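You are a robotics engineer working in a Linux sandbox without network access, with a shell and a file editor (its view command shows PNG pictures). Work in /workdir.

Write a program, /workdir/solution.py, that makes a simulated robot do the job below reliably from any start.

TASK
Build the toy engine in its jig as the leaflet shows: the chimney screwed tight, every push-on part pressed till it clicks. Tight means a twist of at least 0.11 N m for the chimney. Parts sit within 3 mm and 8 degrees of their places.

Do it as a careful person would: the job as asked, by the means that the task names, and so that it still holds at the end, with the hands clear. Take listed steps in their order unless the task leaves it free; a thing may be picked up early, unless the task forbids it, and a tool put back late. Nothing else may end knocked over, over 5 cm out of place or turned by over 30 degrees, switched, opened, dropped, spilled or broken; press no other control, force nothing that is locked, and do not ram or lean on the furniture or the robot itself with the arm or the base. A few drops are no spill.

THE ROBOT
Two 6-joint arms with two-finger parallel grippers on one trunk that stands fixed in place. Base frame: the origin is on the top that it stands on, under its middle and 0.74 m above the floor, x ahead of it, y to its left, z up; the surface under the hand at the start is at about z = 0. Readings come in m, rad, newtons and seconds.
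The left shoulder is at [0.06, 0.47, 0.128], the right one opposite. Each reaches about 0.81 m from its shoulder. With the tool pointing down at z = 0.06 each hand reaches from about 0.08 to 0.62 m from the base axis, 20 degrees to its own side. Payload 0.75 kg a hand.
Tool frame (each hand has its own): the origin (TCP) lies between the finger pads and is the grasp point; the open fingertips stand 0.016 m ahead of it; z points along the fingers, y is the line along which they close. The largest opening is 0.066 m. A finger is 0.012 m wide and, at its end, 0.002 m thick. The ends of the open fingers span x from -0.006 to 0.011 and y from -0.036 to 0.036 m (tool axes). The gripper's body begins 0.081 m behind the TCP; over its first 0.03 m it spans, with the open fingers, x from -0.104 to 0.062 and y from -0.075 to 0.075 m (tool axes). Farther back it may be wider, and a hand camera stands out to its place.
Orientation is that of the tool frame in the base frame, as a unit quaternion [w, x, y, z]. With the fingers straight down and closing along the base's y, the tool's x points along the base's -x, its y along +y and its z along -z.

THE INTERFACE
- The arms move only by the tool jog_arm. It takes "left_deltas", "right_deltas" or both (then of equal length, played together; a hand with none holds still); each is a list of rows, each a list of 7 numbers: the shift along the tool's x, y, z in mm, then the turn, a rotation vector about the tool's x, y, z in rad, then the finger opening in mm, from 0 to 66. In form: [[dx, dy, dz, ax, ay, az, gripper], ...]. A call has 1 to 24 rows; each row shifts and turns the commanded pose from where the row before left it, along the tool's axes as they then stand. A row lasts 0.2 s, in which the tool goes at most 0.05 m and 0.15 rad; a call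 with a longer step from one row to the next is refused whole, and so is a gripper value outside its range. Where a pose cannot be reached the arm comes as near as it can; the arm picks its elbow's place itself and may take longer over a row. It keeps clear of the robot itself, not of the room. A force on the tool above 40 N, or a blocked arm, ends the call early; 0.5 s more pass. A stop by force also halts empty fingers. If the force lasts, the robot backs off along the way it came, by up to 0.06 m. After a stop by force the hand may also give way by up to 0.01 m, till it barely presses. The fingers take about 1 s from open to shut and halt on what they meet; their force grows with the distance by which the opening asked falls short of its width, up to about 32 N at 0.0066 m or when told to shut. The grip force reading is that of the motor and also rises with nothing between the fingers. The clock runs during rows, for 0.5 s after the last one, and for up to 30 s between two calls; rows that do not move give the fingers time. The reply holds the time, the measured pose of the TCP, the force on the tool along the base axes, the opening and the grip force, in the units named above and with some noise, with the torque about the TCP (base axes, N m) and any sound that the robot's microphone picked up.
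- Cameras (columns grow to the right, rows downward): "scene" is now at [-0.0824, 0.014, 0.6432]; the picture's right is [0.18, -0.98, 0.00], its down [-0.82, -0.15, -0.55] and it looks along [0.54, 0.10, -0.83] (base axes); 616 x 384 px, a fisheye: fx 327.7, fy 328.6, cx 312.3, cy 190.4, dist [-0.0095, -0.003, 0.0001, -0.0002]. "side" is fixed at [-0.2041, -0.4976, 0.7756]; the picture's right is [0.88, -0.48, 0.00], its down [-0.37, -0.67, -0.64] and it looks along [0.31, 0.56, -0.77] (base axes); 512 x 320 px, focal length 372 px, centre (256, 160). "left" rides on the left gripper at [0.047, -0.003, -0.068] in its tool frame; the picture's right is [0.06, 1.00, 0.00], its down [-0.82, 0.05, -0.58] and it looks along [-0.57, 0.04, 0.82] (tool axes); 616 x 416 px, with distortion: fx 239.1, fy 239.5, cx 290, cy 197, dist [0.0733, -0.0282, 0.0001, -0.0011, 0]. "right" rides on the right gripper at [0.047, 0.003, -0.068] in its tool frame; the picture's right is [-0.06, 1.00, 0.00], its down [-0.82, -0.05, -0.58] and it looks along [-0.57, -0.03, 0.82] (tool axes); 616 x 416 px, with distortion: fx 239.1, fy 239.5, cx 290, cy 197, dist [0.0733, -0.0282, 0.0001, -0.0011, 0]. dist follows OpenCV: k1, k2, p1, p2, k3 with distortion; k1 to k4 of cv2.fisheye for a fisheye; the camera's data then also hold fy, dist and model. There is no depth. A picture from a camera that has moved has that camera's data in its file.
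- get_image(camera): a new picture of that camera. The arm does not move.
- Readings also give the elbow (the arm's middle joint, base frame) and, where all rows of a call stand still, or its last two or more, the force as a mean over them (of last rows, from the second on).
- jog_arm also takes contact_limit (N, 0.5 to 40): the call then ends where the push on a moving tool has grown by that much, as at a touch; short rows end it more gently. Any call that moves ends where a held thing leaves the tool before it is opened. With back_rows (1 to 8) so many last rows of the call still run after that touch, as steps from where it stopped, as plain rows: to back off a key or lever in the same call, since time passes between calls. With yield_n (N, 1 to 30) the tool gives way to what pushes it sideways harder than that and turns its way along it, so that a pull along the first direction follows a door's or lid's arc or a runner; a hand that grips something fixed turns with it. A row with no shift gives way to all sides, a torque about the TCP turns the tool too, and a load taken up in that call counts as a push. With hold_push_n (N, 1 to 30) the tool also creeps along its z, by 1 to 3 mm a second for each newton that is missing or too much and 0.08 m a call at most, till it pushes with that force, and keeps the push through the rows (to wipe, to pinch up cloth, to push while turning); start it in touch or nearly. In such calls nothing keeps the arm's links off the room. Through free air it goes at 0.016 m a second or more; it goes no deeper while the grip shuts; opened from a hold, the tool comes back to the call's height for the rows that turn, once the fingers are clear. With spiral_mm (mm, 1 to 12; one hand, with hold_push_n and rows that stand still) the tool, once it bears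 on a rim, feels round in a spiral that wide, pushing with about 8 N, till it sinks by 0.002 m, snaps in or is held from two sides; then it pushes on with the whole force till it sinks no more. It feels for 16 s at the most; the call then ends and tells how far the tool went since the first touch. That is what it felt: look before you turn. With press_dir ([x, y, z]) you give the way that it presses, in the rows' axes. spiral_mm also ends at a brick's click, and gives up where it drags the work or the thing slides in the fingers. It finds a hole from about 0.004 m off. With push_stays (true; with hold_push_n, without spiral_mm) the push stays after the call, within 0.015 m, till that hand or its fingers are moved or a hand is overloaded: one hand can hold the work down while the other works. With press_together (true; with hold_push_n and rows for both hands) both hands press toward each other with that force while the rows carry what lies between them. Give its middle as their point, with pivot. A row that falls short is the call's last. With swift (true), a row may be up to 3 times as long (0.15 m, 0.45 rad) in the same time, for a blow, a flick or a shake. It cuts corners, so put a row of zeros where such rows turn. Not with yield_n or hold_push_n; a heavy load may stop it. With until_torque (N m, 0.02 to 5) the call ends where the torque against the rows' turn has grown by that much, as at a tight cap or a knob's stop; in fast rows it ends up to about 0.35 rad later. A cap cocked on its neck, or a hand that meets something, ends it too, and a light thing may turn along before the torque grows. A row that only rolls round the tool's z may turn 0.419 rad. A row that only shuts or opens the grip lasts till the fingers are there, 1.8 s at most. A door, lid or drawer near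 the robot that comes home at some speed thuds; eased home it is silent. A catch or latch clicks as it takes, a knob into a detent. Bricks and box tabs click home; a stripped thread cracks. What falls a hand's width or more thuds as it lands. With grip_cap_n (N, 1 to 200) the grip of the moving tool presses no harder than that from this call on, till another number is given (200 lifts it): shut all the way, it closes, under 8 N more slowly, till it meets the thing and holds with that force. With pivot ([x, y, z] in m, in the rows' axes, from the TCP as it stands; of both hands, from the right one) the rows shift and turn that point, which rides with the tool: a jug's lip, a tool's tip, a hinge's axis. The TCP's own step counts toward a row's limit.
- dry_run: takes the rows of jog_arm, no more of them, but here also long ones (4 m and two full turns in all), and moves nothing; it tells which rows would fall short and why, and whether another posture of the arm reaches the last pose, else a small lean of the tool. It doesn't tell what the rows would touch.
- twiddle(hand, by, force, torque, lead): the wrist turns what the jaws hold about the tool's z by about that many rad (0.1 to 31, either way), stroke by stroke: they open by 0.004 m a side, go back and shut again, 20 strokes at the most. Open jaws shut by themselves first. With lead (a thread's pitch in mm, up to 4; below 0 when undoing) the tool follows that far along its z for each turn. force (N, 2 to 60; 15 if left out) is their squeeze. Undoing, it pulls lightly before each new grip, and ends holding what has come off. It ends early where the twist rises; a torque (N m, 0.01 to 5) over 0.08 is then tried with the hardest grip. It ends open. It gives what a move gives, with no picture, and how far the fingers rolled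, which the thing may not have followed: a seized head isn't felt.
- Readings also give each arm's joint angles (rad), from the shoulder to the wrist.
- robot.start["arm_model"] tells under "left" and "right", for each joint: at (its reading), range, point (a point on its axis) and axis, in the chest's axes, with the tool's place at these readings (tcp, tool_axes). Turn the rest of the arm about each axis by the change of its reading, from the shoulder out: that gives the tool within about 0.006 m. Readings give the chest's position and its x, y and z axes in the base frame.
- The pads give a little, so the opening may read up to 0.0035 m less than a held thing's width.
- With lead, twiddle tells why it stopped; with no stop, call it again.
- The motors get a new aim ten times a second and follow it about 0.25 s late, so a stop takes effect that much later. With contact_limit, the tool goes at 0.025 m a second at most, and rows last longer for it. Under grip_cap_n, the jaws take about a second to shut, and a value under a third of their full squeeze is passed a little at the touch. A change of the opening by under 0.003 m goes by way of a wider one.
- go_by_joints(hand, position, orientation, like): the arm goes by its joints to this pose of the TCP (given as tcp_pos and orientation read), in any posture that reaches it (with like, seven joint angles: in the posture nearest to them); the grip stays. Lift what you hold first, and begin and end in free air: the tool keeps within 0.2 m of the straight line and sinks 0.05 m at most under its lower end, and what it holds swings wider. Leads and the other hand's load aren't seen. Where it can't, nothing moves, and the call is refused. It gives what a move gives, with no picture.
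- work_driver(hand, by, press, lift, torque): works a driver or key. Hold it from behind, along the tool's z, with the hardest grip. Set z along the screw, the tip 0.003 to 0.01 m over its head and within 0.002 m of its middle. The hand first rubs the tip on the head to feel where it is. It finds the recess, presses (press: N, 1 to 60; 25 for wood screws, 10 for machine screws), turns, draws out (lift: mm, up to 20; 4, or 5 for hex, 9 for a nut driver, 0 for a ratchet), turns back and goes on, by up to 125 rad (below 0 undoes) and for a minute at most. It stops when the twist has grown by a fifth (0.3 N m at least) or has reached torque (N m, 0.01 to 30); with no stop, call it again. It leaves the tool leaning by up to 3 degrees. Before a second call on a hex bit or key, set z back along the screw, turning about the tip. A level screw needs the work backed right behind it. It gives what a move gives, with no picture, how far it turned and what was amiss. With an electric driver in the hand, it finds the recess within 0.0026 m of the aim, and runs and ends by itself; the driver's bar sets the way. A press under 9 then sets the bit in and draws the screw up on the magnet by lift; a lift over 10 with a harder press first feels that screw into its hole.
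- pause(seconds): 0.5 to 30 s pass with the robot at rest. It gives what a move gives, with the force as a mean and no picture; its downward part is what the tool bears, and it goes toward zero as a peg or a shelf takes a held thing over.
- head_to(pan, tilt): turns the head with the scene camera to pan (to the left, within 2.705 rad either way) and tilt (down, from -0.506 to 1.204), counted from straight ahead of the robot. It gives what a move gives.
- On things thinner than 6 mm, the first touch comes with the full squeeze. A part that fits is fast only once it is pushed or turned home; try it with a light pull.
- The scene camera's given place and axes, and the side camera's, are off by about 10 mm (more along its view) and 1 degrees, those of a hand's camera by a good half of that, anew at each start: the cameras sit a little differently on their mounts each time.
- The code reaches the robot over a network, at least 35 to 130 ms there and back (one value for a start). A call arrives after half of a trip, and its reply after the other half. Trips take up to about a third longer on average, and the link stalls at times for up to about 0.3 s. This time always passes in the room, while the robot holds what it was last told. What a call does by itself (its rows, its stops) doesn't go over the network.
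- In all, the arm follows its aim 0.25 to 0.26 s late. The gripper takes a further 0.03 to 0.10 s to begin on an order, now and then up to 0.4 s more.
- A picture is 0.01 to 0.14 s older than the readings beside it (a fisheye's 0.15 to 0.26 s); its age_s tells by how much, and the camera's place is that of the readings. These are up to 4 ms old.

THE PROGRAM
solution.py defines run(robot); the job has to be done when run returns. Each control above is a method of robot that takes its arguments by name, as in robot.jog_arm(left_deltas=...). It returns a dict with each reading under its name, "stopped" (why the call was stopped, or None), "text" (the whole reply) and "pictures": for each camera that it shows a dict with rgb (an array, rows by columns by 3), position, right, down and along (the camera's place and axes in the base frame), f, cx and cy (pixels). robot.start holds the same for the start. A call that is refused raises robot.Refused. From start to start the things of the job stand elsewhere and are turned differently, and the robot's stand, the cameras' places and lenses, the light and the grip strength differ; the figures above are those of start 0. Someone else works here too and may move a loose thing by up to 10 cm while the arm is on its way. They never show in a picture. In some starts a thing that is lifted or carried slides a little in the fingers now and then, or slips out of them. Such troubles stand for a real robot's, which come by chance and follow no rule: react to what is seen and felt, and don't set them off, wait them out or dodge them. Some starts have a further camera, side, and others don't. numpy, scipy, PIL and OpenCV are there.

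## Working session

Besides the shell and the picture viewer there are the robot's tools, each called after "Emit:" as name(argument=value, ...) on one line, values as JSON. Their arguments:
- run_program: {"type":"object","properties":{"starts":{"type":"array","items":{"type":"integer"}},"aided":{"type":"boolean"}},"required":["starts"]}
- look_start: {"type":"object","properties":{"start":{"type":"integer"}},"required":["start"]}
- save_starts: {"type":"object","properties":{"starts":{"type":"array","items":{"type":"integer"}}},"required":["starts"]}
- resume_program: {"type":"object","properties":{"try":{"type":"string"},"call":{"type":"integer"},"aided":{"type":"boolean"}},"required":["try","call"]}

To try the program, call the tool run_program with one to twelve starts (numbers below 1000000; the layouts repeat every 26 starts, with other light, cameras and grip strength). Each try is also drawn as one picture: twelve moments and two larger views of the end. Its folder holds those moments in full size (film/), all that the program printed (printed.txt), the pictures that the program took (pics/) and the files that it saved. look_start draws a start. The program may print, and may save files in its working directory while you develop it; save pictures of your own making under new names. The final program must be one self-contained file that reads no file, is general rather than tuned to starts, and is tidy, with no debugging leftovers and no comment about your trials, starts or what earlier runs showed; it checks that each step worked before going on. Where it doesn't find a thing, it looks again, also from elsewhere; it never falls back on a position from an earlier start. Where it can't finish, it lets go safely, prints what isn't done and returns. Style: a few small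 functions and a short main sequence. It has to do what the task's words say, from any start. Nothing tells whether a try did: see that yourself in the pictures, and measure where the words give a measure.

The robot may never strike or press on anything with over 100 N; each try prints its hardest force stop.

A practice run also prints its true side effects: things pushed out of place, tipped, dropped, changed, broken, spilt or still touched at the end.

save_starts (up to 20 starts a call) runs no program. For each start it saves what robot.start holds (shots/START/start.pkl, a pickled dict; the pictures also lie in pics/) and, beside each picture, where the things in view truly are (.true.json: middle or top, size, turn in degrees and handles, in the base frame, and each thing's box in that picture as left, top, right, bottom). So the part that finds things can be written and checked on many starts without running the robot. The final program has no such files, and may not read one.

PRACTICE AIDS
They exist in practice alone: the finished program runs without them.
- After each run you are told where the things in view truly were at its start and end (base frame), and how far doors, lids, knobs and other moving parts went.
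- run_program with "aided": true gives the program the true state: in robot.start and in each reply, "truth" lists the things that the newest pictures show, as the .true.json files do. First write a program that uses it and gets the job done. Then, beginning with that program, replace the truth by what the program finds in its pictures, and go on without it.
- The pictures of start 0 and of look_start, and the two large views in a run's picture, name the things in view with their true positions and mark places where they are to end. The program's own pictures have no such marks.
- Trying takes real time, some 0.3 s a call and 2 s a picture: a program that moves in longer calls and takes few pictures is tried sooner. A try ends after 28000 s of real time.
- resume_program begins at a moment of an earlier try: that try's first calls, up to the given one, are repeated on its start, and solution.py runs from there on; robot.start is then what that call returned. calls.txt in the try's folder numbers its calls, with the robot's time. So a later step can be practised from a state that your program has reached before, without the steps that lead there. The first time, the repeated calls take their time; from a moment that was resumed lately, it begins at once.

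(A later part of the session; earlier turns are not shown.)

```bash
cd /workdir && cat src/d_arm.py
```

```text
# ---------------------------------------------------------------- the arms

JOINTS = [0, 1, 3, 4, 5, 6]
TRAIL = np.array([1.5, 11, 6, 2, 2.5, 2.5]) / 1000  # how far friction keeps each joint behind its aim (rad)
STIFFNESS = np.array([43, 265, 227, 10, 37, 10])  # N m / rad
MARGINS = np.array([0.1, 0.03, 0.03, 0.4, 0.1, 0.1])  # how far planned ways keep each joint from its stops (rad)
FINGERS_DOWN = pose(turn=np.pi * Y)
PAD = flat(2.3, 0, 16)  # the middle of the fingertips in the tool's frame


class Arm:
    """One arm. Its true joint angles are the read ones plus offsets; all poses asked of it are true ones."""

    def __init__(self, robot, side):
        start, model = robot.start, robot.start['arm_model'][side]
        chest = framed(start['chest position'], *start['chest axes'])
        self.robot, self.side, self.opening, self.held = robot, side, 66.0, None
        self.snaps = self.pops = 0  # how often it has heard a joint take, and come loose
        self.axes = unit(np.array(model['axis'])[JOINTS] @ chest[:3, :3].T)
        self.pivots = carry(chest, np.array(model['point'])[JOINTS] * 1000)
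        self.outward, self.elbow_room = np.sign(self.pivots[0, 1]), 40
        self.rest, self.limits = np.array(model['at'])[JOINTS], np.array(model['range'])[JOINTS]
        self.rest_tool = chest @ framed(model['tcp'], *model['tool_axes'])
        self.given_mount = inv(self.rest_tool) @ View(start['pictures'][side]).given
        self.mount, self.offsets = self.given_mount, np.zeros(6)
        self.note(start)
        self.command, self.sag, self.trail = pose(self.tool[:3, 3] + 6 * Z) @ FINGERS_DOWN, 0, TRAIL
        self.sag = (self.joints - self.aim).clip(-0.03, 0.03)

    def chain(self, joints):
        """The tool's pose at these joint angles, and how each joint moves it."""
        T, axes, pivots = np.eye(4), [], []
        for axis, pivot, angle in zip(self.axes, self.pivots, joints - self.rest):
            axes.append(T[:3, :3] @ axis)
            pivots.append(carry(T, pivot))
            T = T @ pose(pivot, axis * angle) @ pose(-pivot)
        T = T @ self.rest_tool
        return T, np.c_[np.cross(axes, T[:3, 3] - pivots), axes].T

    def solve(self, target, joints):
        """The joint angles near these that give the pose, or None."""
        for _ in range(25):
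            T, slopes = self.chain(joints)
            change = np.linalg.lstsq(slopes, gap(T, target), rcond=None)[0]
            joints = joints + change / max(1, abs(change).max() / 0.4)
            if abs(change).max() < 1e-4:
                return joints
        return None

    def note(self, reply):
        w, *xyz = reply[self.side + '_orientation']
        read = pose(np.array(reply[self.side + '_tcp_pos']) * 1000, Rotation.from_quat([*xyz, w]).as_rotvec())
        rough = np.array(reply[self.side + '_joint angles'])[JOINTS]
        fine = self.solve(read, rough)
        self.joints = rough if fine is None else fine
        self.gap = reply[self.side + '_finger_gap'] * 1000
        self.twist = -read[:3, 2] @ reply[self.side + '_torque']
        heard = reply['text'].partition('heard:')[2].partition('\n')[0]
        self.snaps, self.pops = self.snaps + heard.count('snap'), self.pops + heard.count('pop')
        self.reply = reply

    @property
    def tool(self):
        return self.chain(self.joints + self.offsets)[0]

    @property
    def aim(self):
        """The read joint angles at which the arm would come to rest but for friction."""
        joints = self.solve(self.command, self.joints)
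        return self.joints if joints is None else joints + self.sag

    def look(self):
        """A new picture, with the pose of the camera that took it."""
        view = View(self.robot.get_image(camera=self.side)['pictures'][self.side])
        view.joints, view.pose, view.fingers = self.joints, self.tool @ self.mount, placed(fingers(self.gap), inv(self.mount))
        view.expect([])
        return view

    def deltas(self, poses):
        return {self.side + '_deltas': [[*unstep(inv(a) @ b).tolist(), float(self.opening)] for a, b in zip(poses, poses[1:])]}

    def send(self, aims, **options):
        """Plays these aims; tells whether they ran to their end. A stop that was not asked for is a trouble."""
        poses = [self.command]
        for aim in aims:
            poses += between(poses[-1], self.chain(aim - self.sag)[0], 48, 0.145)
        for first in range(0, len(poses) - 1, 24):
            try:
                self.note(self.robot.jog_arm(**self.deltas(poses[first:first + 25]), **options))
            except self.robot.Refused as refusal:
                raise Trouble(refusal) from None
            stop = self.reply['stopped'] or 'out of reach' * ('out of reach' in self.reply['text'])
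            if stop:
                self.command = self.chain(self.joints)[0]
                if 'asked' in stop:
                    return False
                if 'left the tool' in stop:
                    self.held = None
                if 'out of reach' in self.reply['text']:
                    self.back_off(22 * ("robot's body" in self.reply['text']))
                raise Trouble(stop)
        self.command = poses[-1]
        return True

    def back_off(self, aside=0):
        """Rises, straightens the hand, and moves by so many mm away from the post or its own foot, whichever is nearer."""
        away = min(((self.command[:3, 3] - foot) * (1, 1, 0) for foot in (0, self.pivots[0])), key=norm)
        T = pose(aside * unit(away) + 15 * Z) @ turned(self.command, 0.4 * np.cross(Z, self.command[:3, 2]))
        self.note(self.robot.jog_arm(**self.deltas([self.command, *between(self.command, T, 10, 0.1)])))
        self.command = self.chain(self.joints)[0] if self.reply['stopped'] or 'out of reach' in self.reply['text'] else T

    def route(self, targets, pace, margin=0):
        """Read joint angles along straight lines through these poses, or None where one is out of reach."""
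        T, joints, way = self.tool, self.joints + self.offsets, []
        stops = self.limits.T * [[1], [-1]]
        bounds = (np.outer((1, -1), self.joints) - 0.15).clip(stops, stops + margin)
        for target in targets:
            for T in between(T, target, pace, pace / 300):
                joints = self.solve(T, joints)
                if joints is None or (np.outer((1, -1), joints - self.offsets) < bounds).any():
                    return None
                way.append(joints - self.offsets)
        return way

    def heading(self, T):
        """The tool's turn about the upright, counted so that the wrist does not pass its stop."""
        swing = np.arctan2(*(T[:3, 3] - self.pivots[0])[1::-1])
        return swing + (yaw_of(T @ FINGERS_DOWN) - swing + np.pi) % (2 * np.pi) - np.pi

    def strain(self, poses):
        """What each pose costs for a nearly straight arm or wrist, or for an elbow that sticks out past the table."""
        shoulder, elbow, _, wrist = self.pivots[1:5]
        upper, fore, hand = norm(np.diff([shoulder, elbow, wrist, self.rest_tool[:3, 3]], axis=0))
        way, pointing = np.array(poses)[:, :3] @ (0, 0, -hand, 1) - shoulder, np.array(poses)[:, :3, 2]
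        span, ahead = norm(way), unit(way * (1, 1, 0))
        rise = np.arcsin(way[:, 2] / span) + np.arccos(np.clip((upper ** 2 + span ** 2 - fore ** 2) / (2 * upper * span), -1, 1))
        elbow, side = upper * (np.cos(rise)[:, None] * ahead + np.outer(np.sin(rise), Z)), np.cross(Z, ahead)
        bend = np.hypot((np.cross(side, unit(way - elbow)) * pointing).sum(1).clip(0), (side * pointing).sum(1))
        out = self.outward * elbow[:, 1] - self.elbow_room
        excess = np.maximum([(out + 35) / 5, (span + 20 - upper - fore) / 2.2, (0.45 - bend) * 15], 0)
        return np.where((out > 0) | (bend < 0.07), np.inf, (excess ** 2).sum(0))

    def allows(self, targets):
        """Whether the arm can pass through these poses without meeting the robot."""
        way = self.route(targets, 120, MARGINS)
        if way is None or len(way) > 24:
            return False
        poses = [self.command, *[self.chain(joints - self.sag)[0] for joints in way]]
        return 'would fall short' not in self.robot.dry_run(**self.deltas(poses))['text']

    def go(self, *targets, pace=35, free=True):
        """Moves through these poses, each joint's aim leading it by as much as it trails; learns that in free air."""
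        way = self.route(targets, pace)
        if way is None:
            self.back_off()
            raise Trouble('out of reach')
        before = [self.joints, *way][-min(len(way) + 1, 3)]
        moves = np.diff([self.joints, *way], axis=0)
        sense = np.clip(np.where(abs(moves) > 0.001, moves, way - self.joints) / 0.001, -1, 1)
        aims = list(way + sense * self.trail)
        self.send(aims + aims[-1:] * 2)
        if free:
            lag, moved = aims[-1] - self.joints, self.joints - before
            sense = np.sign(np.where(abs(moved) > 0.002, moved, lag))
            excess = lag - np.where(abs(moved) > 0.002, sense * self.trail, lag.clip(-self.trail, self.trail))
            self.sag = self.sag - 0.6 * excess
            self.trail = (self.trail + 0.1 * sense * excess * (pace < 10)).clip(0.5 * TRAIL, 1.6 * TRAIL)

    def ease(self, target, within=(0.5, 0.6, 1.5)):
        """Creeps to a pose nearby till it is within so many mm."""
        for attempt in range(5):
            miss = abs(gap(self.tool, target))
            say('ease', attempt, gap(target, self.tool)[:3], self.sag * 1000, self.trail * 1000, self.joints) if attempt > 1 and miss[:3].max() > 4 else 0
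            if attempt > 1 and miss[:3].max() > 7.5:
                raise Trouble('something is in the way')
            if (miss > np.r_[within, [0.6 * DEG] * 3]).any():
                self.go(target, pace=4)

    def grip(self, opening):
        self.opening = min(opening, 66)
        self.send([self.aim] * 3)

    def torques(self, force):
        """The joint torques that bear down with this force (N), and with none sideways."""
        return self.chain(self.joints + self.offsets)[1][2] * -force / 1000

    def push(self, force):
        """Bears down by aiming the soft joints beyond where they are."""
        aim = self.joints + self.torques(force) / STIFFNESS + self.trail * np.clip(self.torques(force), -1, 1)
        self.send([*np.linspace(self.aim, aim, 5)[1:], aim, aim])

    def relax(self):
        self.send([self.joints] * 3)
```

```bash
cd /workdir && cat src/g_work.py
```

```text
# ---------------------------------------------------------------- picking up and putting down

# A way to take hold of a part: the part's pose, the tool's pose in its frame, its width between the fingers,
# and whether it can be put on like that.
Grasp = namedtuple('Grasp', 'part tool width final')
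JAWS = np.array(list(product((-2, 2.3, 6.5), np.arange(-60, 60.1), range(-8, 17, 4))))


def final_tool(part, lean):
    """The tool's pose in the part's frame as it puts the part on; the chimney is held on the wrist's axis."""
    (x, z), facing = part.hold, np.pi * (part in BODY)
    tool = pose((x - lean / 7, 0, z + abs(lean) / 15), lean * DEG * Y) @ flat(0, 0, 0, facing) @ FINGERS_DOWN @ inv(PAD)
    return tool @ flat(PAD[0, 3] * (part.name == 'chimney'), 0)


def leans_of(bench, part):
    """The part's leans, without those that bring widely open fingers nearer to the post than need be."""
    room = [clearance(carry(bench.engine @ seat_of(part) @ final_tool(part, lean), HAND), alone('post'), 10).min() for lean in part.leans]
    return [lean for lean, mm in zip(part.leans, room) if mm > max(room) - 2 or part.width < 44]


def final_grasps(bench, arm, part, where):
    """(merit, grasp) for holding the part so that it can go straight on."""
    for (rank, lean), T in product(enumerate(leans_of(bench, part)), where @ twins(part.name)):
        tool, seat = final_tool(part, lean), bench.engine @ seat_of(part)
        turn = gap(seat @ tool, T @ tool)[3:]
        if tilt_of(T @ tool @ FINGERS_DOWN) < 35 * DEG and abs(T[2, 1]) < 0.35:
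            strain = arm.strain([raised(seat @ tool, max(part.hover + 8, 55))])[0]
            yield 25 - 2 * rank - strain - 6 * norm(turn[:2]) - 30 * abs(T[2, 1]) - abs(turn[2]), Grasp(T, tool, part.width, True)


def other_grasps(part, where):
    """(merit, grasp) for holding the part anyhow, to stand it elsewhere: the more from its top the better."""
    where = max(where @ twins(part.name), key=lambda T: T[2, 2] - 2 * abs(T[2, 1]))
    points = SHAPES[part.name].points
    middle, lowest = carry(where, np.minimum(middle_of(part.name), points.mean(0))), carry(where, points)[:, 2].min()
    lines = [(0, np.cos(a), np.sin(a)) for a in np.arange(0, 180, 12) * DEG] if part.name == 'boiler' else np.eye(3)
    for line, side, lean, aside in product(lines @ where[:3, :3].T, (1, -1), (0, -15, 15, -30, 30, -39, 44), (0, -0.35, 0.35)):
        across, down = side * line, unit(line * line[2] - Z)
        if abs(across[2]) < 0.62:
            T = framed(middle / 1000, np.cross(across, down), across, down) @ pose(aside * size_of(part.name) * X, -lean * DEG * Y)
            tool = inv(where) @ T @ flat(0, 0, min(10, (middle[2] - lowest - 3 - abs(lean) / 12) / -T[2, 2])) @ inv(PAD)
            inside = JAWS[clearance(carry(tool, JAWS), alone(part.name), 1) < 0.5, 1]
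            if len(inside) and np.ptp(inside) < 59:
                slant = tilt_of(tool @ FINGERS_DOWN) / DEG
                tool = tool @ flat(0, (inside.min() + inside.max()) / 2)
                yield -abs(lean) / 10 - slant / 10 - max(slant - 40, 0) / 2 - 30 * abs(aside), Grasp(where, tool, np.ptp(inside), False)


def cramp(bench, arm, T, opening, part):
    """How awkward it is for the hand to come to this pose along its fingers."""
    poses = [T, T @ flat(0, 0, -35), T @ flat(0, 0, -70), raised(T, 50)]
    return arm.strain(poses).max() + max(10 - bench.room(arm, poses, min(opening, 66), part).min(), 0) ** 2 / 2


def hover_over(bench, arm, part):
    """Brings the open hand before the part, for the best grasp that the arm can take."""
    def drawbacks(T, width):
        failures = sum(np.exp(-norm(gap(T, before) / (6, 6, 6, 0.5, 0.5, 0.5)) ** 2) for before in bench.tried)
        return cramp(bench, arm, T, width + 12, part) + 25 * failures

    grasps = [*final_grasps(bench, arm, part, bench.loose[part]), *other_grasps(part, bench.loose[part])]
    grasps = best_first((merit - drawbacks(grasp.part @ grasp.tool, grasp.width), grasp) for merit, grasp in grasps)
    for merit, grasp in [pair for pair in grasps if pair[0] > -120][:12]:
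        T, arm.opening = grasp.part @ grasp.tool, min(grasp.width + 12, 66)
        way = bench.plan(arm, T @ flat(0, 0, -70), [flat(x, y, -2) @ T for x, y in ((4, 4), (4, -4), (-4, -4), (-4, 4))])
        say('grasp', merit, grasp.final, grasp.width, six(grasp.tool @ FINGERS_DOWN), way and [T[:3, 3].round() for T in way])
        if way:
            arm.go(*way)
            bench.loose[part] = grasp.part
            return grasp
    raise Trouble('the hand cannot get at it')


def see_loose(bench, view, part, mm):
    """Sets the loose part's pose from a picture; tells whether it shows there."""
    where, tilt = bench.loose[part], 2 * mm if part in bench.fallen else 0.4
    doubt = doubt_at(where, pose(centre_of(part, where)), (mm, mm, 1 + tilt / 3), (tilt, tilt, mm))
    fit = Fit(view, alone(part.name), inv(view.pose) @ where, doubt, seen_from(view, bench.others(part)))
    bench.loose[part] = view.pose @ fit.pose
    say('see', part.name, fit.quality, fit.count, six(inv(where) @ bench.loose[part]))
    return fit.quality > SHOWS


def reach_for(bench, arm, part):
    """Follows the part to where it now lies, till the hand stands before it; gives the grasp."""
    for _ in range(5):
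        if part not in bench.loose:
            search_for(bench, arm, part)
        grasp, view = hover_over(bench, arm, part), arm.look()
        if part not in SLOTS and part not in bench.fallen:
            score, T = explain(bench, [view], part, grasp.part)[0]
            if score > 0.08:
                bench.loose[part] = min(T @ twins(part.name), key=lambda T: norm(gap(grasp.part, T)[3:]))
        seen = see_loose(bench, view, part, 3)
        shift, turn = norm(gap(grasp.part, bench.loose[part]).reshape(2, 3))
        if not seen or shift > 20:
            bench.lose(part, bench.loose[part])
        elif shift < 10 and turn < 8 * DEG:
            return grasp
    raise Trouble('it is not where it seemed to be')


def pick(bench, arm, part):
    """Picks the part up; tells whether it is held so that it can go on."""
    grasp = reach_for(bench, arm, part)
    bench.tried.append(bench.loose[part] @ grasp.tool)
    depth = min(-carry(inv(grasp.tool @ PAD), SHAPES[part.name].corners)[:, 2].min(), 32)
    for back in (depth + 8, 0):
        T = bench.loose[part] @ grasp.tool
        arm.go(T @ flat(0, 0, -back - 2), pace=10)
        arm.ease(T @ flat(0, 0, -back), (1, 1, 1))
        if back and not see_loose(bench, arm.look(), part, 1.5):
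            raise Trouble('it has been moved')
    shift = gap(inv(grasp.tool), inv(arm.tool) @ bench.loose[part])[:3]
    arm.grip(0)
    say('gripped', arm.gap, shift)
    if not -4.5 < arm.gap - grasp.width < 3:
        raise Trouble('the fingers missed it')
    del bench.loose[part], bench.tried[-1]
    arm.held = pose(shift * (1, 0, 1)) @ inv(grasp.tool)
    arm.go(raised(arm.tool, 30), pace=8)
    see_held(bench, arm, arm.look(), 1.5)
    return grasp.final


def see_held(bench, arm, view, slack):
    """Sets the held part's pose in the hand from a picture; it may have slid by about slack mm, or by much more."""
    fits = []
    for mm in (slack, 5):
        doubt = doubt_at(arm.held, PAD, (mm, min(mm, 1.2), mm), (0.4, 1.5 * mm, 0.4))
        fits.append(Fit(view, alone(bench.todo[0].name), inv(arm.mount) @ arm.held, doubt, seen_from(view, bench.others()), mm > 0.5))
        if fits[0].quality > 0.6:
            break
    fit = fits[-1] if fits[-1].quality > fits[0].quality + 0.08 else fits[0]
    say('held', [round(fit.quality, 2) for fit in fits], six(inv(arm.held) @ arm.mount @ fit.pose))
    if fit.quality < SHOWS:
        raise Trouble('it does not show in the hand')
    arm.held = arm.mount @ fit.pose


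def let_go(arm, wider=4.5):
    """Opens by so many mm, and draws the fingers up along their faces."""
    arm.relax()
    arm.held = None
    arm.grip(arm.gap + wider)
    start = arm.tool
    up = unit(Z - start[:3, 1] * start[2, 1])
    arm.go(pose(18 * up) @ start, pace=4, free=False)
    arm.go(pose(40 * up) @ start, pace=6)
    arm.opening = min(arm.gap + 16, 66)
    arm.go(pose(40 * up + 15 * Z) @ start, pace=12)


def ways_to_stand(arm, part):
    """(merit, pose) for the held part at the origin: as near to upright as the hand's slant allows."""
    held = max(arm.held @ twins(part.name), key=lambda T: -T[2, 2])
    slant, corners = tilt_of(FINGERS_DOWN @ held), SHAPES[part.name].corners
    axis = unit(np.cross(inv(held)[:3, 2], -Z))
    for left, yaw in product({max(slant - most * DEG, 0) for most in (38, 44, 60, 75)}, (0, -25, 25, -90, 90, 180)):
        T = flat(0, 0, 0, yaw * DEG) @ pose(turn=left * axis)
        T = raised(T, -carry(T, corners)[:, 2].min())
        drop = max(8 - carry(T @ inv(held), HAND)[:, 2].min(), 0)
        heading = (T @ twins(part.name))[:, 0, 0].max()
        yield 8 * heading - left / DEG / 4 - drop / 2, raised(T, drop), held


def put_aside(bench, arm, part):
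    """Stands the held part on a free spot of the table where it is easy to take hold of."""
    corners, side, spots = SHAPES[part.name].points[::15], 1 if part in BODY else -1, []
    for (merit, T, held), x, y in product(ways_to_stand(arm, part), range(130, 300, 30), range(-120, 160, 30)):
        where = bench.jig @ flat(side * x, y) @ T
        points = carry(where, corners)
        inside = -(points[:, :2] @ bench.table[:, :2].T + bench.table[:, 2]).max()
        crowding = 30 - min(clearance(points, bench.others()).min(), inside - 15)
        spots.append((merit - crowding - arm.strain([where @ inv(held)])[0] - norm(gap(arm.tool, where)[:2]) / 100, where))
    spots = [(merit - cramp(bench, arm, where @ inv(held), arm.gap + 5, part)
              - min(cramp(bench, arm, flat(*where[:2, 3], 0, yaw_of(bench.jig)) @ rests(part.name)[0] @ final_tool(part, lean),
                          part.width + 12, part) for lean in leans_of(bench, part)[:2]), where) for merit, where in best_first(spots)[:250]]
    for merit, where in best_first(spots)[:12]:
        way = bench.plan(arm, raised(where @ inv(held), 25), [where @ inv(held), raised(where @ inv(held), 55)])
        say('spot', merit, six(where), bool(way))
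        if way:
            arm.held = held
            arm.go(*way)
            see_held(bench, arm, arm.look(), 1)
            arm.go(raised(where @ inv(arm.held), 8), pace=5)
            arm.go(raised(where @ inv(arm.held), 1), pace=3)
            if carry(where, corners)[:, 2].min() < 4:
                arm.push(3)
            bench.lose(part, flat(*centre_of(part, where)[:2], 0, yaw_of(where)) @ rests(part.name)[0])
            if tilt_of(where) < 3 * DEG:
                bench.loose[part] = bench.fallen.pop(part)
            return let_go(arm)
    raise Trouble('there is no free spot for it')


# ---------------------------------------------------------------- putting the parts on

def see_engine(bench, view, mm, hidden_by):
    """Sets the engine's pose, as this hand finds it, from a picture."""
    group = bench.built + alone('jig', flat(0, 0, -BED))
    fit = Fit(view, group, inv(view.pose) @ bench.engine, doubt_at(bench.engine, view.pose, mm, 0.25), seen_from(view, hidden_by), mm > 1)
    say('engine', fit.quality, fit.count, np.sqrt(np.diag(fit.doubt))[:3], six(inv(bench.engine) @ view.pose @ fit.pose))
    if fit.quality > 0.35:
        bench.engine = view.pose @ fit.pose


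def sight(bench, arm, part, mm):
    view = arm.look()
    see_held(bench, arm, view, mm / 1.5)
    see_engine(bench, view, mm, alone(part.name, arm.tool @ arm.held))


def over_seat(bench, arm, part, height, x=0, y=0):
    """The tool's pose that holds the part so far from its seat."""
    return bench.engine @ seat_of(part) @ flat(x, y, height) @ inv(arm.held)


def off_seat(bench, part, T):
    """The shift (mm) and turn (degrees) of a part at T from its seat."""
    return unstep(inv(bench.engine @ seat_of(part)) @ T) / (1, 1, 1, DEG, DEG, DEG)


def line_up(bench, arm, part):
    """Brings the part over its seat, looking first from beside it, where it hides less of the engine."""
    aside = 32 * np.sign(bench.jig[:2, 1] @ bench.jig[:2, 3])
    bench.travel(arm, over_seat(bench, arm, part, part.hover + 8, y=aside + 10 * np.sign(aside)))
    arm.go(over_seat(bench, arm, part, part.hover, y=aside), pace=5)
    sight(bench, arm, part, 2)
    arm.go(over_seat(bench, arm, part, part.hover), pace=6)
    arm.ease(over_seat(bench, arm, part, part.hover), (1, 1, 3))
    sight(bench, arm, part, 0.7)
    for height in np.arange(part.hover - 8, part.entry + 3, -8):
        arm.go(over_seat(bench, arm, part, height), pace=4)


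def check_hold(bench, arm, part):
    """The fingers have to clear the engine when the part is home."""
    points = [carry(T, shape.points) for shape, T in placed(fingers(part.width), seat_of(part) @ inv(arm.held))]
    say('hold', clearance(np.vstack(points), bench.built + alone('jig', flat(0, 0, -BED))).min())
    if clearance(np.vstack(points), bench.built + alone('jig', flat(0, 0, -BED))).min() < 0.2 and bench.slid.count(part) < 3:
        bench.slid.append(part)
        raise Trouble('it has slid in the fingers')


def aim_at_seat(bench, arm, part, x=0, y=0):
    """Brings the part to just above where it may first touch."""
    arm.ease(over_seat(bench, arm, part, part.entry + 3, x, y))
    sight(bench, arm, part, 0.6)
    check_hold(bench, arm, part)
    arm.ease(over_seat(bench, arm, part, part.entry, x, y))
    say('entry', off_seat(bench, part, arm.tool @ arm.held))


def lower(bench, arm, part, x, y):
    """Lowers the part onto its seat and presses it, harder and harder while it goes in."""
    def left():
        return off_seat(bench, part, arm.tool @ arm.held)[2]

    joints = bench.loose_joints()
    for height in (part.entry - 2.5, *np.arange(part.entry - 5, -1, -7)):
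        arm.go(over_seat(bench, arm, part, height, x, y), pace=3, free=False)
        say('down', height, off_seat(bench, part, arm.tool @ arm.held))
        if left() > height + 7:
            break
    for force in (4, 8, 12, 16, 20):
        if bench.loose_joints() < joints:
            break
        arm.push(force)
        say('push', force, off_seat(bench, part, arm.tool @ arm.held), arm.reply.get(arm.side + '_mean force'))
        home = not part.clicks and left() < (5.5 if part.name == 'chimney' else 1.2)
        if force > 4 and (home or left() > part.entry - 3):
            break
    arm.relax()


def insert(bench, arm, part):
    """Tries till the part is home, each time lifting it and aiming a little elsewhere."""
    snaps = arm.snaps
    for x, y in ((0, 0), (0, 0), (0.8, 0), (-0.8, 0), (0, 0.8), (0, -0.8)):
        aim_at_seat(bench, arm, part, x, y)
        if part.name == 'roof':  # it drops in by itself, and is pressed afterwards
            return arm.go(over_seat(bench, arm, part, 4.5), pace=3, free=False)
        lower(bench, arm, part, x, y)
        if part.clicks and arm.snaps > snaps:
            return
        sight(bench, arm, part, 1.2)
        off = off_seat(bench, part, arm.tool @ arm.held)
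        say('relaxed', off)
        if not part.clicks and norm(off[:2]) < 2.6 and off[2] < (7 if part.name == 'chimney' else 3.2):
            return
        arm.go(raised(arm.tool, part.entry + 8 - off[2]), pace=4, free=False)
    raise Trouble('it does not go in')


def press_lightly(bench, arm, part):
    """Presses the roof with the shut fingertips, no harder than it takes to click: more would loosen the cab."""
    top = raised(bench.engine @ seat_of(part) @ final_tool(part, 0), SHAPES[part.name].corners[:, 2].max() - part.hold[1])
    snaps = arm.snaps
    arm.grip(0)
    arm.go(raised(top, 20), pace=8)
    arm.ease(raised(top, 5), (1, 1, 1))
    arm.go(raised(top, 3), pace=2, free=False)
    for _ in range(26):
        if arm.snaps == snaps:
            arm.send([arm.aim + arm.torques(0.7) / STIFFNESS] * 3)
            say('tip', gap(top, arm.tool)[:3], arm.reply.get(arm.side + '_mean force'))
    arm.relax()
    arm.go(raised(top, 40), pace=6, free=False)
    arm.grip(66)


def press_again(bench, arm, part, lean):
    """Takes hold of a part where it sits, and presses it till it clicks."""
    arm.opening, joints = min(part.width + 14, 66), bench.loose_joints()
    tool = seat_of(part) @ final_tool(part, lean)
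    bench.travel(arm, bench.engine @ tool @ flat(0, 0, -80))
    see_engine(bench, arm.look(), 2, alone(part.name, bench.engine @ seat_of(part)) * (part in bench.todo))
    arm.go(bench.engine @ tool @ flat(0, 0, -3), pace=6)
    arm.ease(bench.engine @ tool @ flat(0, 0, -1))
    arm.grip(0)
    for force in (4, 8, 12, 16):
        if bench.loose_joints() == joints:
            arm.push(force)
            say('again', force, gap(bench.engine @ tool, arm.tool)[:3], arm.reply.get(arm.side + '_mean force'))
    arm.relax()
    arm.grip(part.width + 14)
    arm.go(arm.tool @ flat(0, 0, -80), pace=6, free=False)


def screw_down(bench, arm, part):
    """Turns the chimney that stands on its stud, stroke by stroke, till it is tight."""
    roll, place = np.eye(6)[5], (bench.engine @ seat_of(part))[:3, 3]
    x, y, _ = unit(place * (1, 1, 0)) + unit((place - arm.pivots[0]) * (1, 1, 0))
    arm.held, enough = None, 0.22
    for stroke in range(24):
        arm.grip(40)
        start = flat(*place + (part.hold[1] + 21 - min(0.3 * stroke, 4)) * Z, np.arctan2(y, x) + 70 * DEG) @ FINGERS_DOWN
        arm.go(start)
        arm.ease(start, (0.7, 0.7, 2))
        arm.grip(0)
        if abs(arm.gap - part.width) > 4.5:
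            raise Trouble('the fingers missed it')
        arm.push(4)
        aim = arm.aim
        free = arm.send([aim + roll * angle for angle in np.arange(0.06, 2.1, 0.06)], until_torque=0.12)
        say('stroke', stroke, free, arm.gap, gap(start, arm.tool)[:3], arm.twist)
        twists = [0, 0]
        while not free and len(twists) < 25:
            arm.send([arm.aim + 0.03 * roll] * 2)
            twists.append(arm.twist)
            if min(twists[-2:]) > enough:
                say(np.array(twists))
                arm.push(8)
                return let_go(arm, 14)
        enough = enough if free else max(enough - 0.03, 0.16)
    raise Trouble('it does not get tight')


def sits(bench, arm, part, height=0):
    """Looks whether the part, let go, sits in its place, or about so high over it."""
    view = arm.look()
    see_engine(bench, view, 1.2, alone(part.name, bench.engine @ seat_of(part)))
    expected = raised(bench.engine @ seat_of(part), height)
    fit = Fit(view, alone(part.name), inv(view.pose) @ expected, spread((1.5, 1.5, 2), 1.5), seen_from(view, bench.others(part)))
    shift, turn = norm(gap(expected, view.pose @ fit.pose).reshape(2, 3))
    say('SEAT', part.name, fit.quality, off_seat(bench, part, view.pose @ fit.pose))
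    return fit.quality > 0.38 and shift < 2.6 + 2 * height and turn < 6 * DEG
```

```bash
cd /workdir && cat src/h_main.py src/b_parts.py
```

```text
def get_clear(bench, arm, part):
    """After a trouble: rises, and stands the part aside if it is still in the hand."""
    if arm.held is None or arm.gap < 5:
        bench.lose(part, bench.loose.get(part, flat(*(arm.tool @ PAD)[:2, 3]) @ rests(part.name)[0]))
        return let_go(arm)
    arm.go(raised(arm.tool, 30), pace=5, free=False)
    with suppress(Trouble):
        see_held(bench, arm, arm.look(), 2)
    put_aside(bench, arm, part)


def clear_away(bench, arm):
    """Sets down what the hand still holds, on a free spot or else where it is, and parks the hand."""
    if arm.held is not None:
        with suppress(Trouble):
            get_clear(bench, arm, bench.todo[0])
    if arm.held is not None:
        with suppress(Trouble):
            arm.send(arm.route([raised(arm.tool, 18 - arm.tool[2, 3])], 4) or [], contact_limit=6)
        with suppress(Trouble):
            let_go(arm)
    with suppress(Trouble):
        bench.park(arm)


def take(bench, arm, part):
    """Picks the part up, first righting or shifting it where it lies awkwardly."""
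    for _ in range(4):
        if pick(bench, arm, part):
            return
        put_aside(bench, arm, part)
    raise Trouble('it lies awkwardly')


def landed(bench, arm, part):
    """Whether a part that was lost over its seat has come to sit there."""
    seat = bench.engine @ seat_of(part)
    return (part not in bench.loose and norm(gap(bench.fallen[part], seat)[:2]) < 40
            and bench.visit(arm, [raised(seat @ final_tool(part, lean), 55) for lean in part.leans])
            and sits(bench, arm, part, 2.5 * (part.name == 'chimney')))


def fasten(bench, arm, part, clicked):
    """Screws or presses the part that is in its place, and checks it by its twist, its click or its looks."""
    if part.name == 'chimney':
        return screw_down(bench, arm, part)
    if arm.opening == 0:
        let_go(arm, 11 if part in BODY else 4.5)
    if part.name == 'roof' and not clicked():
        press_lightly(bench, arm, part)
    elif part.clicks and not clicked():
        press_again(bench, arm, part, leans_of(bench, part)[0])
    if not (clicked() if part.clicks else sits(bench, arm, part)):
        bench.loose[part] = bench.engine @ seat_of(part)
        raise Trouble('it does not sit right')


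def put_on(bench, part):
    """Does one step of the leaflet with the arm on that end of the jig, beginning again after a trouble."""
    def clicked():
        return part.clicks and arm.snaps > snaps

    arm = bench.work_with(front=part in BODY)
    snaps = arm.snaps
    for attempt in range(8):
        try:
            if attempt and not clicked():
                get_clear(bench, arm, part)
            if not (attempt and (clicked() or landed(bench, arm, part))):
                take(bench, arm, part)
                line_up(bench, arm, part)
                insert(bench, arm, part)
            return fasten(bench, arm, part, clicked)
        except Trouble as trouble:
            print(f'{part.name}: {trouble}')
            say('TROUBLE', part.name, trouble, six(arm.tool), arm.gap)
    raise Trouble(f'the {part.name} could not be put on')


def mend(bench):
    """After a pop: presses the parts that carry others once more, from behind and so under the roof's eaves."""
    for part, lean in ((BODY[6]._replace(hold=(-18.7, 8)), -40), (BODY[0]._replace(hold=(-10, 11)), 0)):
        if bench.loose_joints() > 0 and all(part.name != other.name for other in bench.todo):
            with suppress(Trouble):
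                press_again(bench, bench.work_with(front=False), part, lean)


def get_ready(bench):
    """Finds the jig and what stands round it, and calibrates both arms on the jig."""
    bench.find_jig()
    bench.find_fixtures()
    first_guess, sightings = bench.jig, []
    for arm in bench.arms:
        learn_arm(bench, arm, first_guess, sightings)
        bench.park(arm)
    bench.find_fixtures()
    bench.survey()


def run(robot):
    bench = Bench(robot)
    try:
        get_ready(bench)
        for part in list(bench.todo):
            checkpoint(bench)
            put_on(bench, part)
            bench.built += alone(part.name, seat_of(part))
            bench.todo.remove(part)
            mend(bench)
        print('A push-on part has come loose.' if bench.loose_joints() > 0 else 'The engine is built.')
    except Trouble as trouble:
        print(f'Stopped: {trouble}. Not put on:', ', '.join(part.name for part in bench.todo))
    for arm in bench.arms:
        clear_away(bench, arm)


# ---------------------------------------------------------------- the things (x to the engine's front, z up)

TABLE, WOOD, WHITE, STEEL = (105, 138, 168), (222, 200, 135), (235, 232, 230), (145, 145, 145)
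GREY, BLACK, DARK, SHADED = (115, 115, 115), (55, 55, 58), (30, 30, 30), (100, 80, 20)
RED, GREEN, BLUE, YELLOW, BRASS = (215, 55, 55), (55, 145, 70), (35, 70, 150), (235, 190, 50), (190, 150, 50)


def bevelled(colour, x, y, z, bevel):
    """A box with all its edges cut off."""
    corners = box(colour, x, y, z)[1]
    inward = bevel * np.sign(corners.mean(0) - corners)
    return colour, np.vstack([corners + inward * (1 - axis) for axis in np.eye(3)])


def hole(colour, radius):
    """How a hole in a part's underside looks."""
    return lathe(colour, 2, (0, 0), (radius, -0.02), (radius, 1), sides=16)


def jig():
    def wall(inner, outer):
        return [(inner, 5.3), (outer, 5.3), (outer, 30.7), (inner + 1.9, 30.7), (inner, 27.1)]
    return [box(WOOD, (-109.7, 109.7), (-41.7, 41.7), (0, 5.3)), box(WOOD, (-85.6, 85.6), (-18.7, 18.7), (5.3, 21.4)),
            prism(RED, 2, [(96.5, -9.1), (96.5, 9.1), (107.7, 0)], (5.3, 5.4)),
            prism(WOOD, 1, wall(85.6, 94), (-27, 27)), *mirrored(1, prism(WOOD, 1, wall(85.6, 94) * np.array([-1, 1]), (5, 27))),
            *mirrored(0, *mirrored(1, prism(WOOD, 0, wall(20.6, 27), (72, 85.6)),
                                   lathe(STEEL, 2, (101.9, 34), (3.6, 5.3), (3.6, 5.9), sides=16)))]


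def rack():
    return [box(WOOD, (-84.7, 84.7), (-33.8, 33.8), (0, 4.2)),
            *mirrored(0, lathe(STEEL, 2, (77.9, 0), (3.6, 4.2), (3.6, 5), sides=16))]


def chassis():
    ends = [-82.6, *[axle + side for axle in (-40, 4, 48) for side in (-2.5, 2.5)], 82.6]
    flanks = [prism(GREY, 1, [(a, 5), (b, 5), (b, 14.9), (b - 2.6 * (b < 82), 19.9), (a + 2.6 * (a > -82), 19.9), (a, 14.9)],
                    (17.6, 20)) for a, b in zip(ends[::2], ends[1::2])]
    return [box(GREY, (-85, 82.6), (-20, 20), (0, 2.4)), box(GREY, (-85, -82.6), (-20, 20), (2.4, 19.9)),
            box(RED, (82.6, 85), (-20, 20), (0, 19.9)), box(GREY, (-98, -95), (-3, 3), (4.8, 10.8)),
            box(GREY, (-80, -54), (-10, 10), (2.4, 8.3)), box(GREY, (-53.5, -51.8), (-9, 9), (2.4, 12.5)),
            box(GREY, (-82.5, -80.6), (-9, 9), (2.4, 15.9)), box(GREY, (-25.4, -23.7), (-6.5, 6.5), (2.4, 23)),
            box(RED, (30.3, 31.7), (-6.5, 6.5), (22, 23)), box(BLACK, (30.3, 31.7), (-6.5, 6.5), (2.4, 22)),
            box(BRASS, (28.4, 30.3), (-3.5, 3.5), (13.9, 20.5)),
            *[box(GREY, x, (-7.5, 7.5), (2.4, 10.8)) for x in ((-18.6, -12.2), (18.1, 24.5))],
            *[box(GREY, x, (-10.5, 10.5), (2.4, 12.3)) for x in ((52.3, 53.8), (77.6, 79.1))],
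            *mirrored(1, *flanks, box(GREY, (-82.6, 82.6), (17.6, 20), (2.4, 5)),
                      box(GREY, (-80, -74.5), (10.6, 12.6), (2.4, 17.5)), box(GREY, (56.7, 74.7), (11.9, 13.4), (2.4, 12.3)),
                      *[box(GREY, x, (7.6, 9.8), (2.4, 19.6)) for x in ((-18.6, -12.2), (18.1, 24.5))])]


def wheelset(colour):
    return [lathe(STEEL, 1, (0, 0), (2, -21.3), (2, 21.3), sides=12),
            *mirrored(1, lathe(colour, 1, (0, 0), (17.3, 22.5), (17.3, 28.4)), lathe(colour, 1, (0, 0), (18.9, 21.3), (18.9, 22.5)))]


def motor():
    outline = [(a * y, 7.5 + b * z) for y, z in ((9.6, 2.3), (6.5, 7.4)) for a in (-1, 1) for b in (-1, 1)]
    return [prism(RED, 0, outline, (-23, -18.8)), prism(STEEL, 0, outline, (-18.8, 1.6)),
            lathe(WHITE, 0, (0, 7.5), (2.6, 9.5), (2.6, 24), sides=16), *mirrored(1, box(BRASS, (-23, -20), (2.5, 4.7), (14, 15)))]


def footplate():
    def pad(back, front, half):
        return RED, np.vstack([box(RED, (back + d, front - d), (d - half, half - d), [z])[1] for z, d in ((16.6, 0), (21.9, 1.4))])
    return [box(RED, (-84.8, 84.8), (-28.9, 28.9), (14.6, 16.6)), *mirrored(1, box(RED, (-84.8, 84.8), (17.8, 20), (4.5, 14.6))),
            *mirrored(0, *mirrored(1, box(RED, (77, 82), (14, 17), (0, 4.5)))),
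            pad(-81.2, -64.1, 19.8), pad(-54.7, -23.1, 21.7), lathe(RED, 2, (55.8, 0), (3.2, 16.6), (3.2, 58), sides=16),
            lathe(STEEL, 2, (55.8, 0), (2.9, 58), (2.9, 68.5), sides=16),
            lathe(RED, 2, (-2, 0), (2.4, 16.6), (2.4, 23.8), sides=16), lathe(RED, 2, (78.3, 0), (2.1, 16.6), (2.1, 21.7), sides=16)]


def boiler():
    return [lathe(GREEN, 0, (0, 22.8), (18, -44), (18, 17.5)), lathe(BLACK, 0, (0, 22.8), (18, 17.5), (18, 43.3)),
            box(GREEN, (-44, 43), (-11.7, 11.7), (0, 10.3)),
            *[lathe(BRASS, 0, (0, 22.8), (18.2, x - 1), (18.2, x + 1)) for x in (-39.1, -20.2, 8.7)],
            lathe(GREEN, 2, (-7.2, 0), (9.5, 30), (9.5, 41.8)), lathe(GREEN, 2, (-7.2, 0), (2.7, 41.8), (2.7, 48.7), sides=16),
            lathe(BLACK, 2, (28.7, 0), (9.8, 30), (9.8, 41.8)), lathe(DARK, 2, (28.7, 0), (3.7, 41), (3.7, 41.82), sides=16),
            lathe(GREY, 0, (0, 22.8), (13.5, 43), (13.5, 44))]


def cab():
    return [*[wall for z in ((0, 22.7), (37, 43.8)) for wall in (*mirrored(0, box(BLUE, (16.6, 19), (-25, 25), z)),
                                                                 *mirrored(1, box(BLUE, (-16.6, 16.6), (22.6, 25), z)))],
            *mirrored(0, *mirrored(1, box(BLUE, (16.6, 19), (17.1, 25), (22.7, 37)), box(BLUE, (12.1, 16.6), (22.6, 25), (22.7, 37))))]


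def roof():
    arch = [(27.5 * s, 14.3 - 5.7 * s * s) for s in np.linspace(-1, 1, 11)]
    return [prism(WHITE, 0, [(-27.5, 6.3), (27.5, 6.3), *arch], (-20.5, 20.5)), box(WHITE, (-15, 15), (-20.5, 20.5), (0, 6.3))]


def post():
    pole = np.vstack([lathe(GREY, 2, (x, 0), (24, z), sides=16)[1] for x, z in ((0, 90), (-80, 420))])
    return [lathe(GREY, 2, (0, 0), (54, 0), (54, 50), sides=16), lathe(GREY, 2, (0, 0), (32, 50), (32, 100), sides=16), (GREY, pole)]


def finger():
    tip, root = box(DARK, (-2.8, 7.3), (0.1, 1.3), [16])[1], box(DARK, (-12.4, 18.3), (0.1, 26), [-40])[1]
    return [(DARK, np.vstack([tip, root])), box(DARK, (-14, 19), (0, 60), (-65, -38))]


SHAPES = {name: Shape(solids) for name, solids in {
    'jig': jig(), 'rack': rack(), 'chassis': chassis(), 'motor': motor(), 'footplate': footplate(), 'boiler': boiler(),
    'cab': cab(), 'roof': roof(), 'wheelset': wheelset(RED),
    'geared wheelset': [*wheelset(BLACK), lathe(WHITE, 1, (0, 0), (5.1, -2.9), (5.1, 2.9), sides=16)],
    'weight': [bevelled(STEEL, (-11, 11), (-11, 11), (0, 22), 0.5)],
    'cell': [lathe(GREEN, 0, (0, 7), (7, -25), (7, 13)), lathe(STEEL, 0, (0, 7), (7, 13), (7, 23.8))],
    'chimney': [lathe(BLACK, 2, (0, 0), (9.3, 0), (9.3, 2), (7.6, 4)), lathe(BLACK, 2, (0, 0), (7.6, 4), (7.6, 15)), hole(DARK, 3),
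                lathe(BLACK, 2, (0, 0), (7.6, 15), (11.5, 22), (11.5, 28.9)), lathe(DARK, 2, (0, 0), (8, 28), (8, 28.92))],
    'dome': [lathe(YELLOW, 2, (0, 0), (9.4, 0), (9.4, 10.8), (8, 14.9), (5, 17.2), (0.5, 18)), hole(SHADED, 3.1)],
    'headlamp': [bevelled(WHITE, (-5.4, 5.4), (-7.2, 7.2), (0, 18), 0.4), lathe(YELLOW, 0, (0, 11.2), (4.3, 5.2), (4.3, 6.3), sides=16),
                 hole(STEEL, 2.5)],
    'bunker': [*mirrored(0, box(YELLOW, (9.1, 11.4), (-23, 23), (0, 23.7))), box(DARK, (-9.1, 9.1), (-20.6, 20.6), (16, 21.2)),
               *mirrored(1, box(YELLOW, (-9.1, 9.1), (20.6, 23), (0, 23.7)))],
    'leaflet': [prism(WHITE, 0, [(-96.5, 0), (37.5, 265), (96.5, 0)], (-210, 210))],
    'post': post(),
    'shoulder': [lathe(DARK, 2, (0, 0), (88, 0), (80, 115), (65, 180), sides=16), lathe(DARK, 2, (0, 0), (113, 0), (113, 4), sides=16)],
    'finger': finger(), 'other finger': mirrored(1, *finger())[2:]}.items()}


def alone(name, T=np.eye(4)):
    return [(SHAPES[name], T)]


def placed(group, T):
    return [(shape, T @ inside) for shape, inside in group]


def fingers(gap_mm):
    return alone('finger', flat(0, gap_mm / 2)) + alone('other finger', flat(0, -gap_mm / 2))


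# The leaflet's steps. seat: the part's place (x, z) in the chassis; hold: where upright fingertips lie on it (x, z);
# entry: how high over its seat it may first touch; hover: how high it is lined up;
# leans: by how many degrees the hand may lean to the front as it puts the part on, the best first.
Part = namedtuple('Part', 'name seat hold width entry hover leans clicks', defaults=(False,))
BED, DECK, RACK = 21.4, 32, 26
WORKS = [Part('chassis', (0, 0), (-6, 4), 40, 10, 25, (0, 10, 20, 28, -10)),
         Part('geared wheelset', (-40, 7.7), (0, 3), 57, 31, 46, (0,)),
         Part('wheelset', (4, 7.7), (0, 3), 57, 31, 46, (0,)),
         Part('wheelset', (48, 7.7), (0, 3), 57, 31, 46, (0,)),
         Part('motor', (-56.5, 8.3), (-9, 4.5), 19.5, 10, 28, (0, 12)),
         Part('weight', (65.7, 2.4), (0, 13), 22, 11, 34, (0, -12)),
         Part('cell', (2.8, 10.8), (0, 3.5), 14, 13, 28, (0, 10, 18), True)]
BODY = [Part('footplate', (0, DECK - 16.6), (-13, 11), 58, 7, 22, (0, 10, 20, -8), True),
        Part('boiler', (27.1, DECK), (21, 15), 36, 53, 64, (0, 10)),
        Part('chimney', (55.8, DECK + 41.8), (0, 8), 20, 11, 24, (0,)),
        Part('dome', (19.9, DECK + 41.8), (0, 2.5), 19, 8, 22, (0,), True),
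        Part('headlamp', (78.3, DECK), (4.9, 3), 14, 7, 30, (20,), True),
        Part('bunker', (-72.6, DECK), (0, 6), 46, 7, 22, (12, 20, -6), True),
        Part('cab', (-38.9, DECK), (0, 20), 50, 7, 50, (6, 16), True),
        Part('roof', (-38.9, DECK + 38.4), (0, 3.5), 55, 7, 22, (6, 16), True)]
SLOTS = dict(zip(WORKS[1:4], (0, -52, 52)))


def middle_of(name):
    corners = SHAPES[name].corners
    return (corners.min(0) + corners.max(0)) / 2


def size_of(name):
    return norm(SHAPES[name].corners - middle_of(name)).max()


@cache
def twins(name):
    """The turns that bring a part onto itself."""
    spin = np.arange(0, 360, 6)[:, None] * DEG
    turns = {'cell': spin * X, 'chimney': spin * Z, 'dome': spin * Z,
             'weight': Rotation.create_group('O').as_rotvec()}.get(name, spin[::60] * Z)
    if 'wheelset' in name:
        turns = np.vstack([spin * Y, np.pi * (np.cos(spin / 2) * X + np.sin(spin / 2) * Z)])
    if name in ('bunker', 'cab', 'roof'):
        turns = spin[::30] * Z
    return np.array([pose(middle_of(name), turn) @ pose(-middle_of(name)) for turn in turns])


@cache
def rests(name):
    """The poses in which a part can lie on the table at the origin, the upright one first."""
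    ups = {'chassis': [Y, -Y, -Z], 'geared wheelset': [Y], 'wheelset': [Y], 'motor': [-Z, X, Y + 0.3 * Z, -Y + 0.3 * Z],
           'footplate': [Y - Z / 2, -Y - Z / 2, X / 3 - Z], 'boiler': [X, -X, *[side * Y + z * Z for side in (1, -1) for z in (-0.6, 0.3)]],
           'chimney': [Y + Z / 10, -Z], 'dome': [Y, -Z], 'headlamp': [X, -X, Y, -Y, -Z], 'bunker': [X, Y, -Z],
           'cab': [X, Y, -Z], 'roof': [-Z]}.get(name, [])
    turns = [pose(turn=Rotation.align_vectors([Z], [up])[0].as_rotvec()) for up in [Z, *ups]]
    return [pose(-carry(T, middle_of(name)) * (1, 1, 0) - carry(T, SHAPES[name].corners)[:, 2].min() * Z) @ T for T in turns]
```

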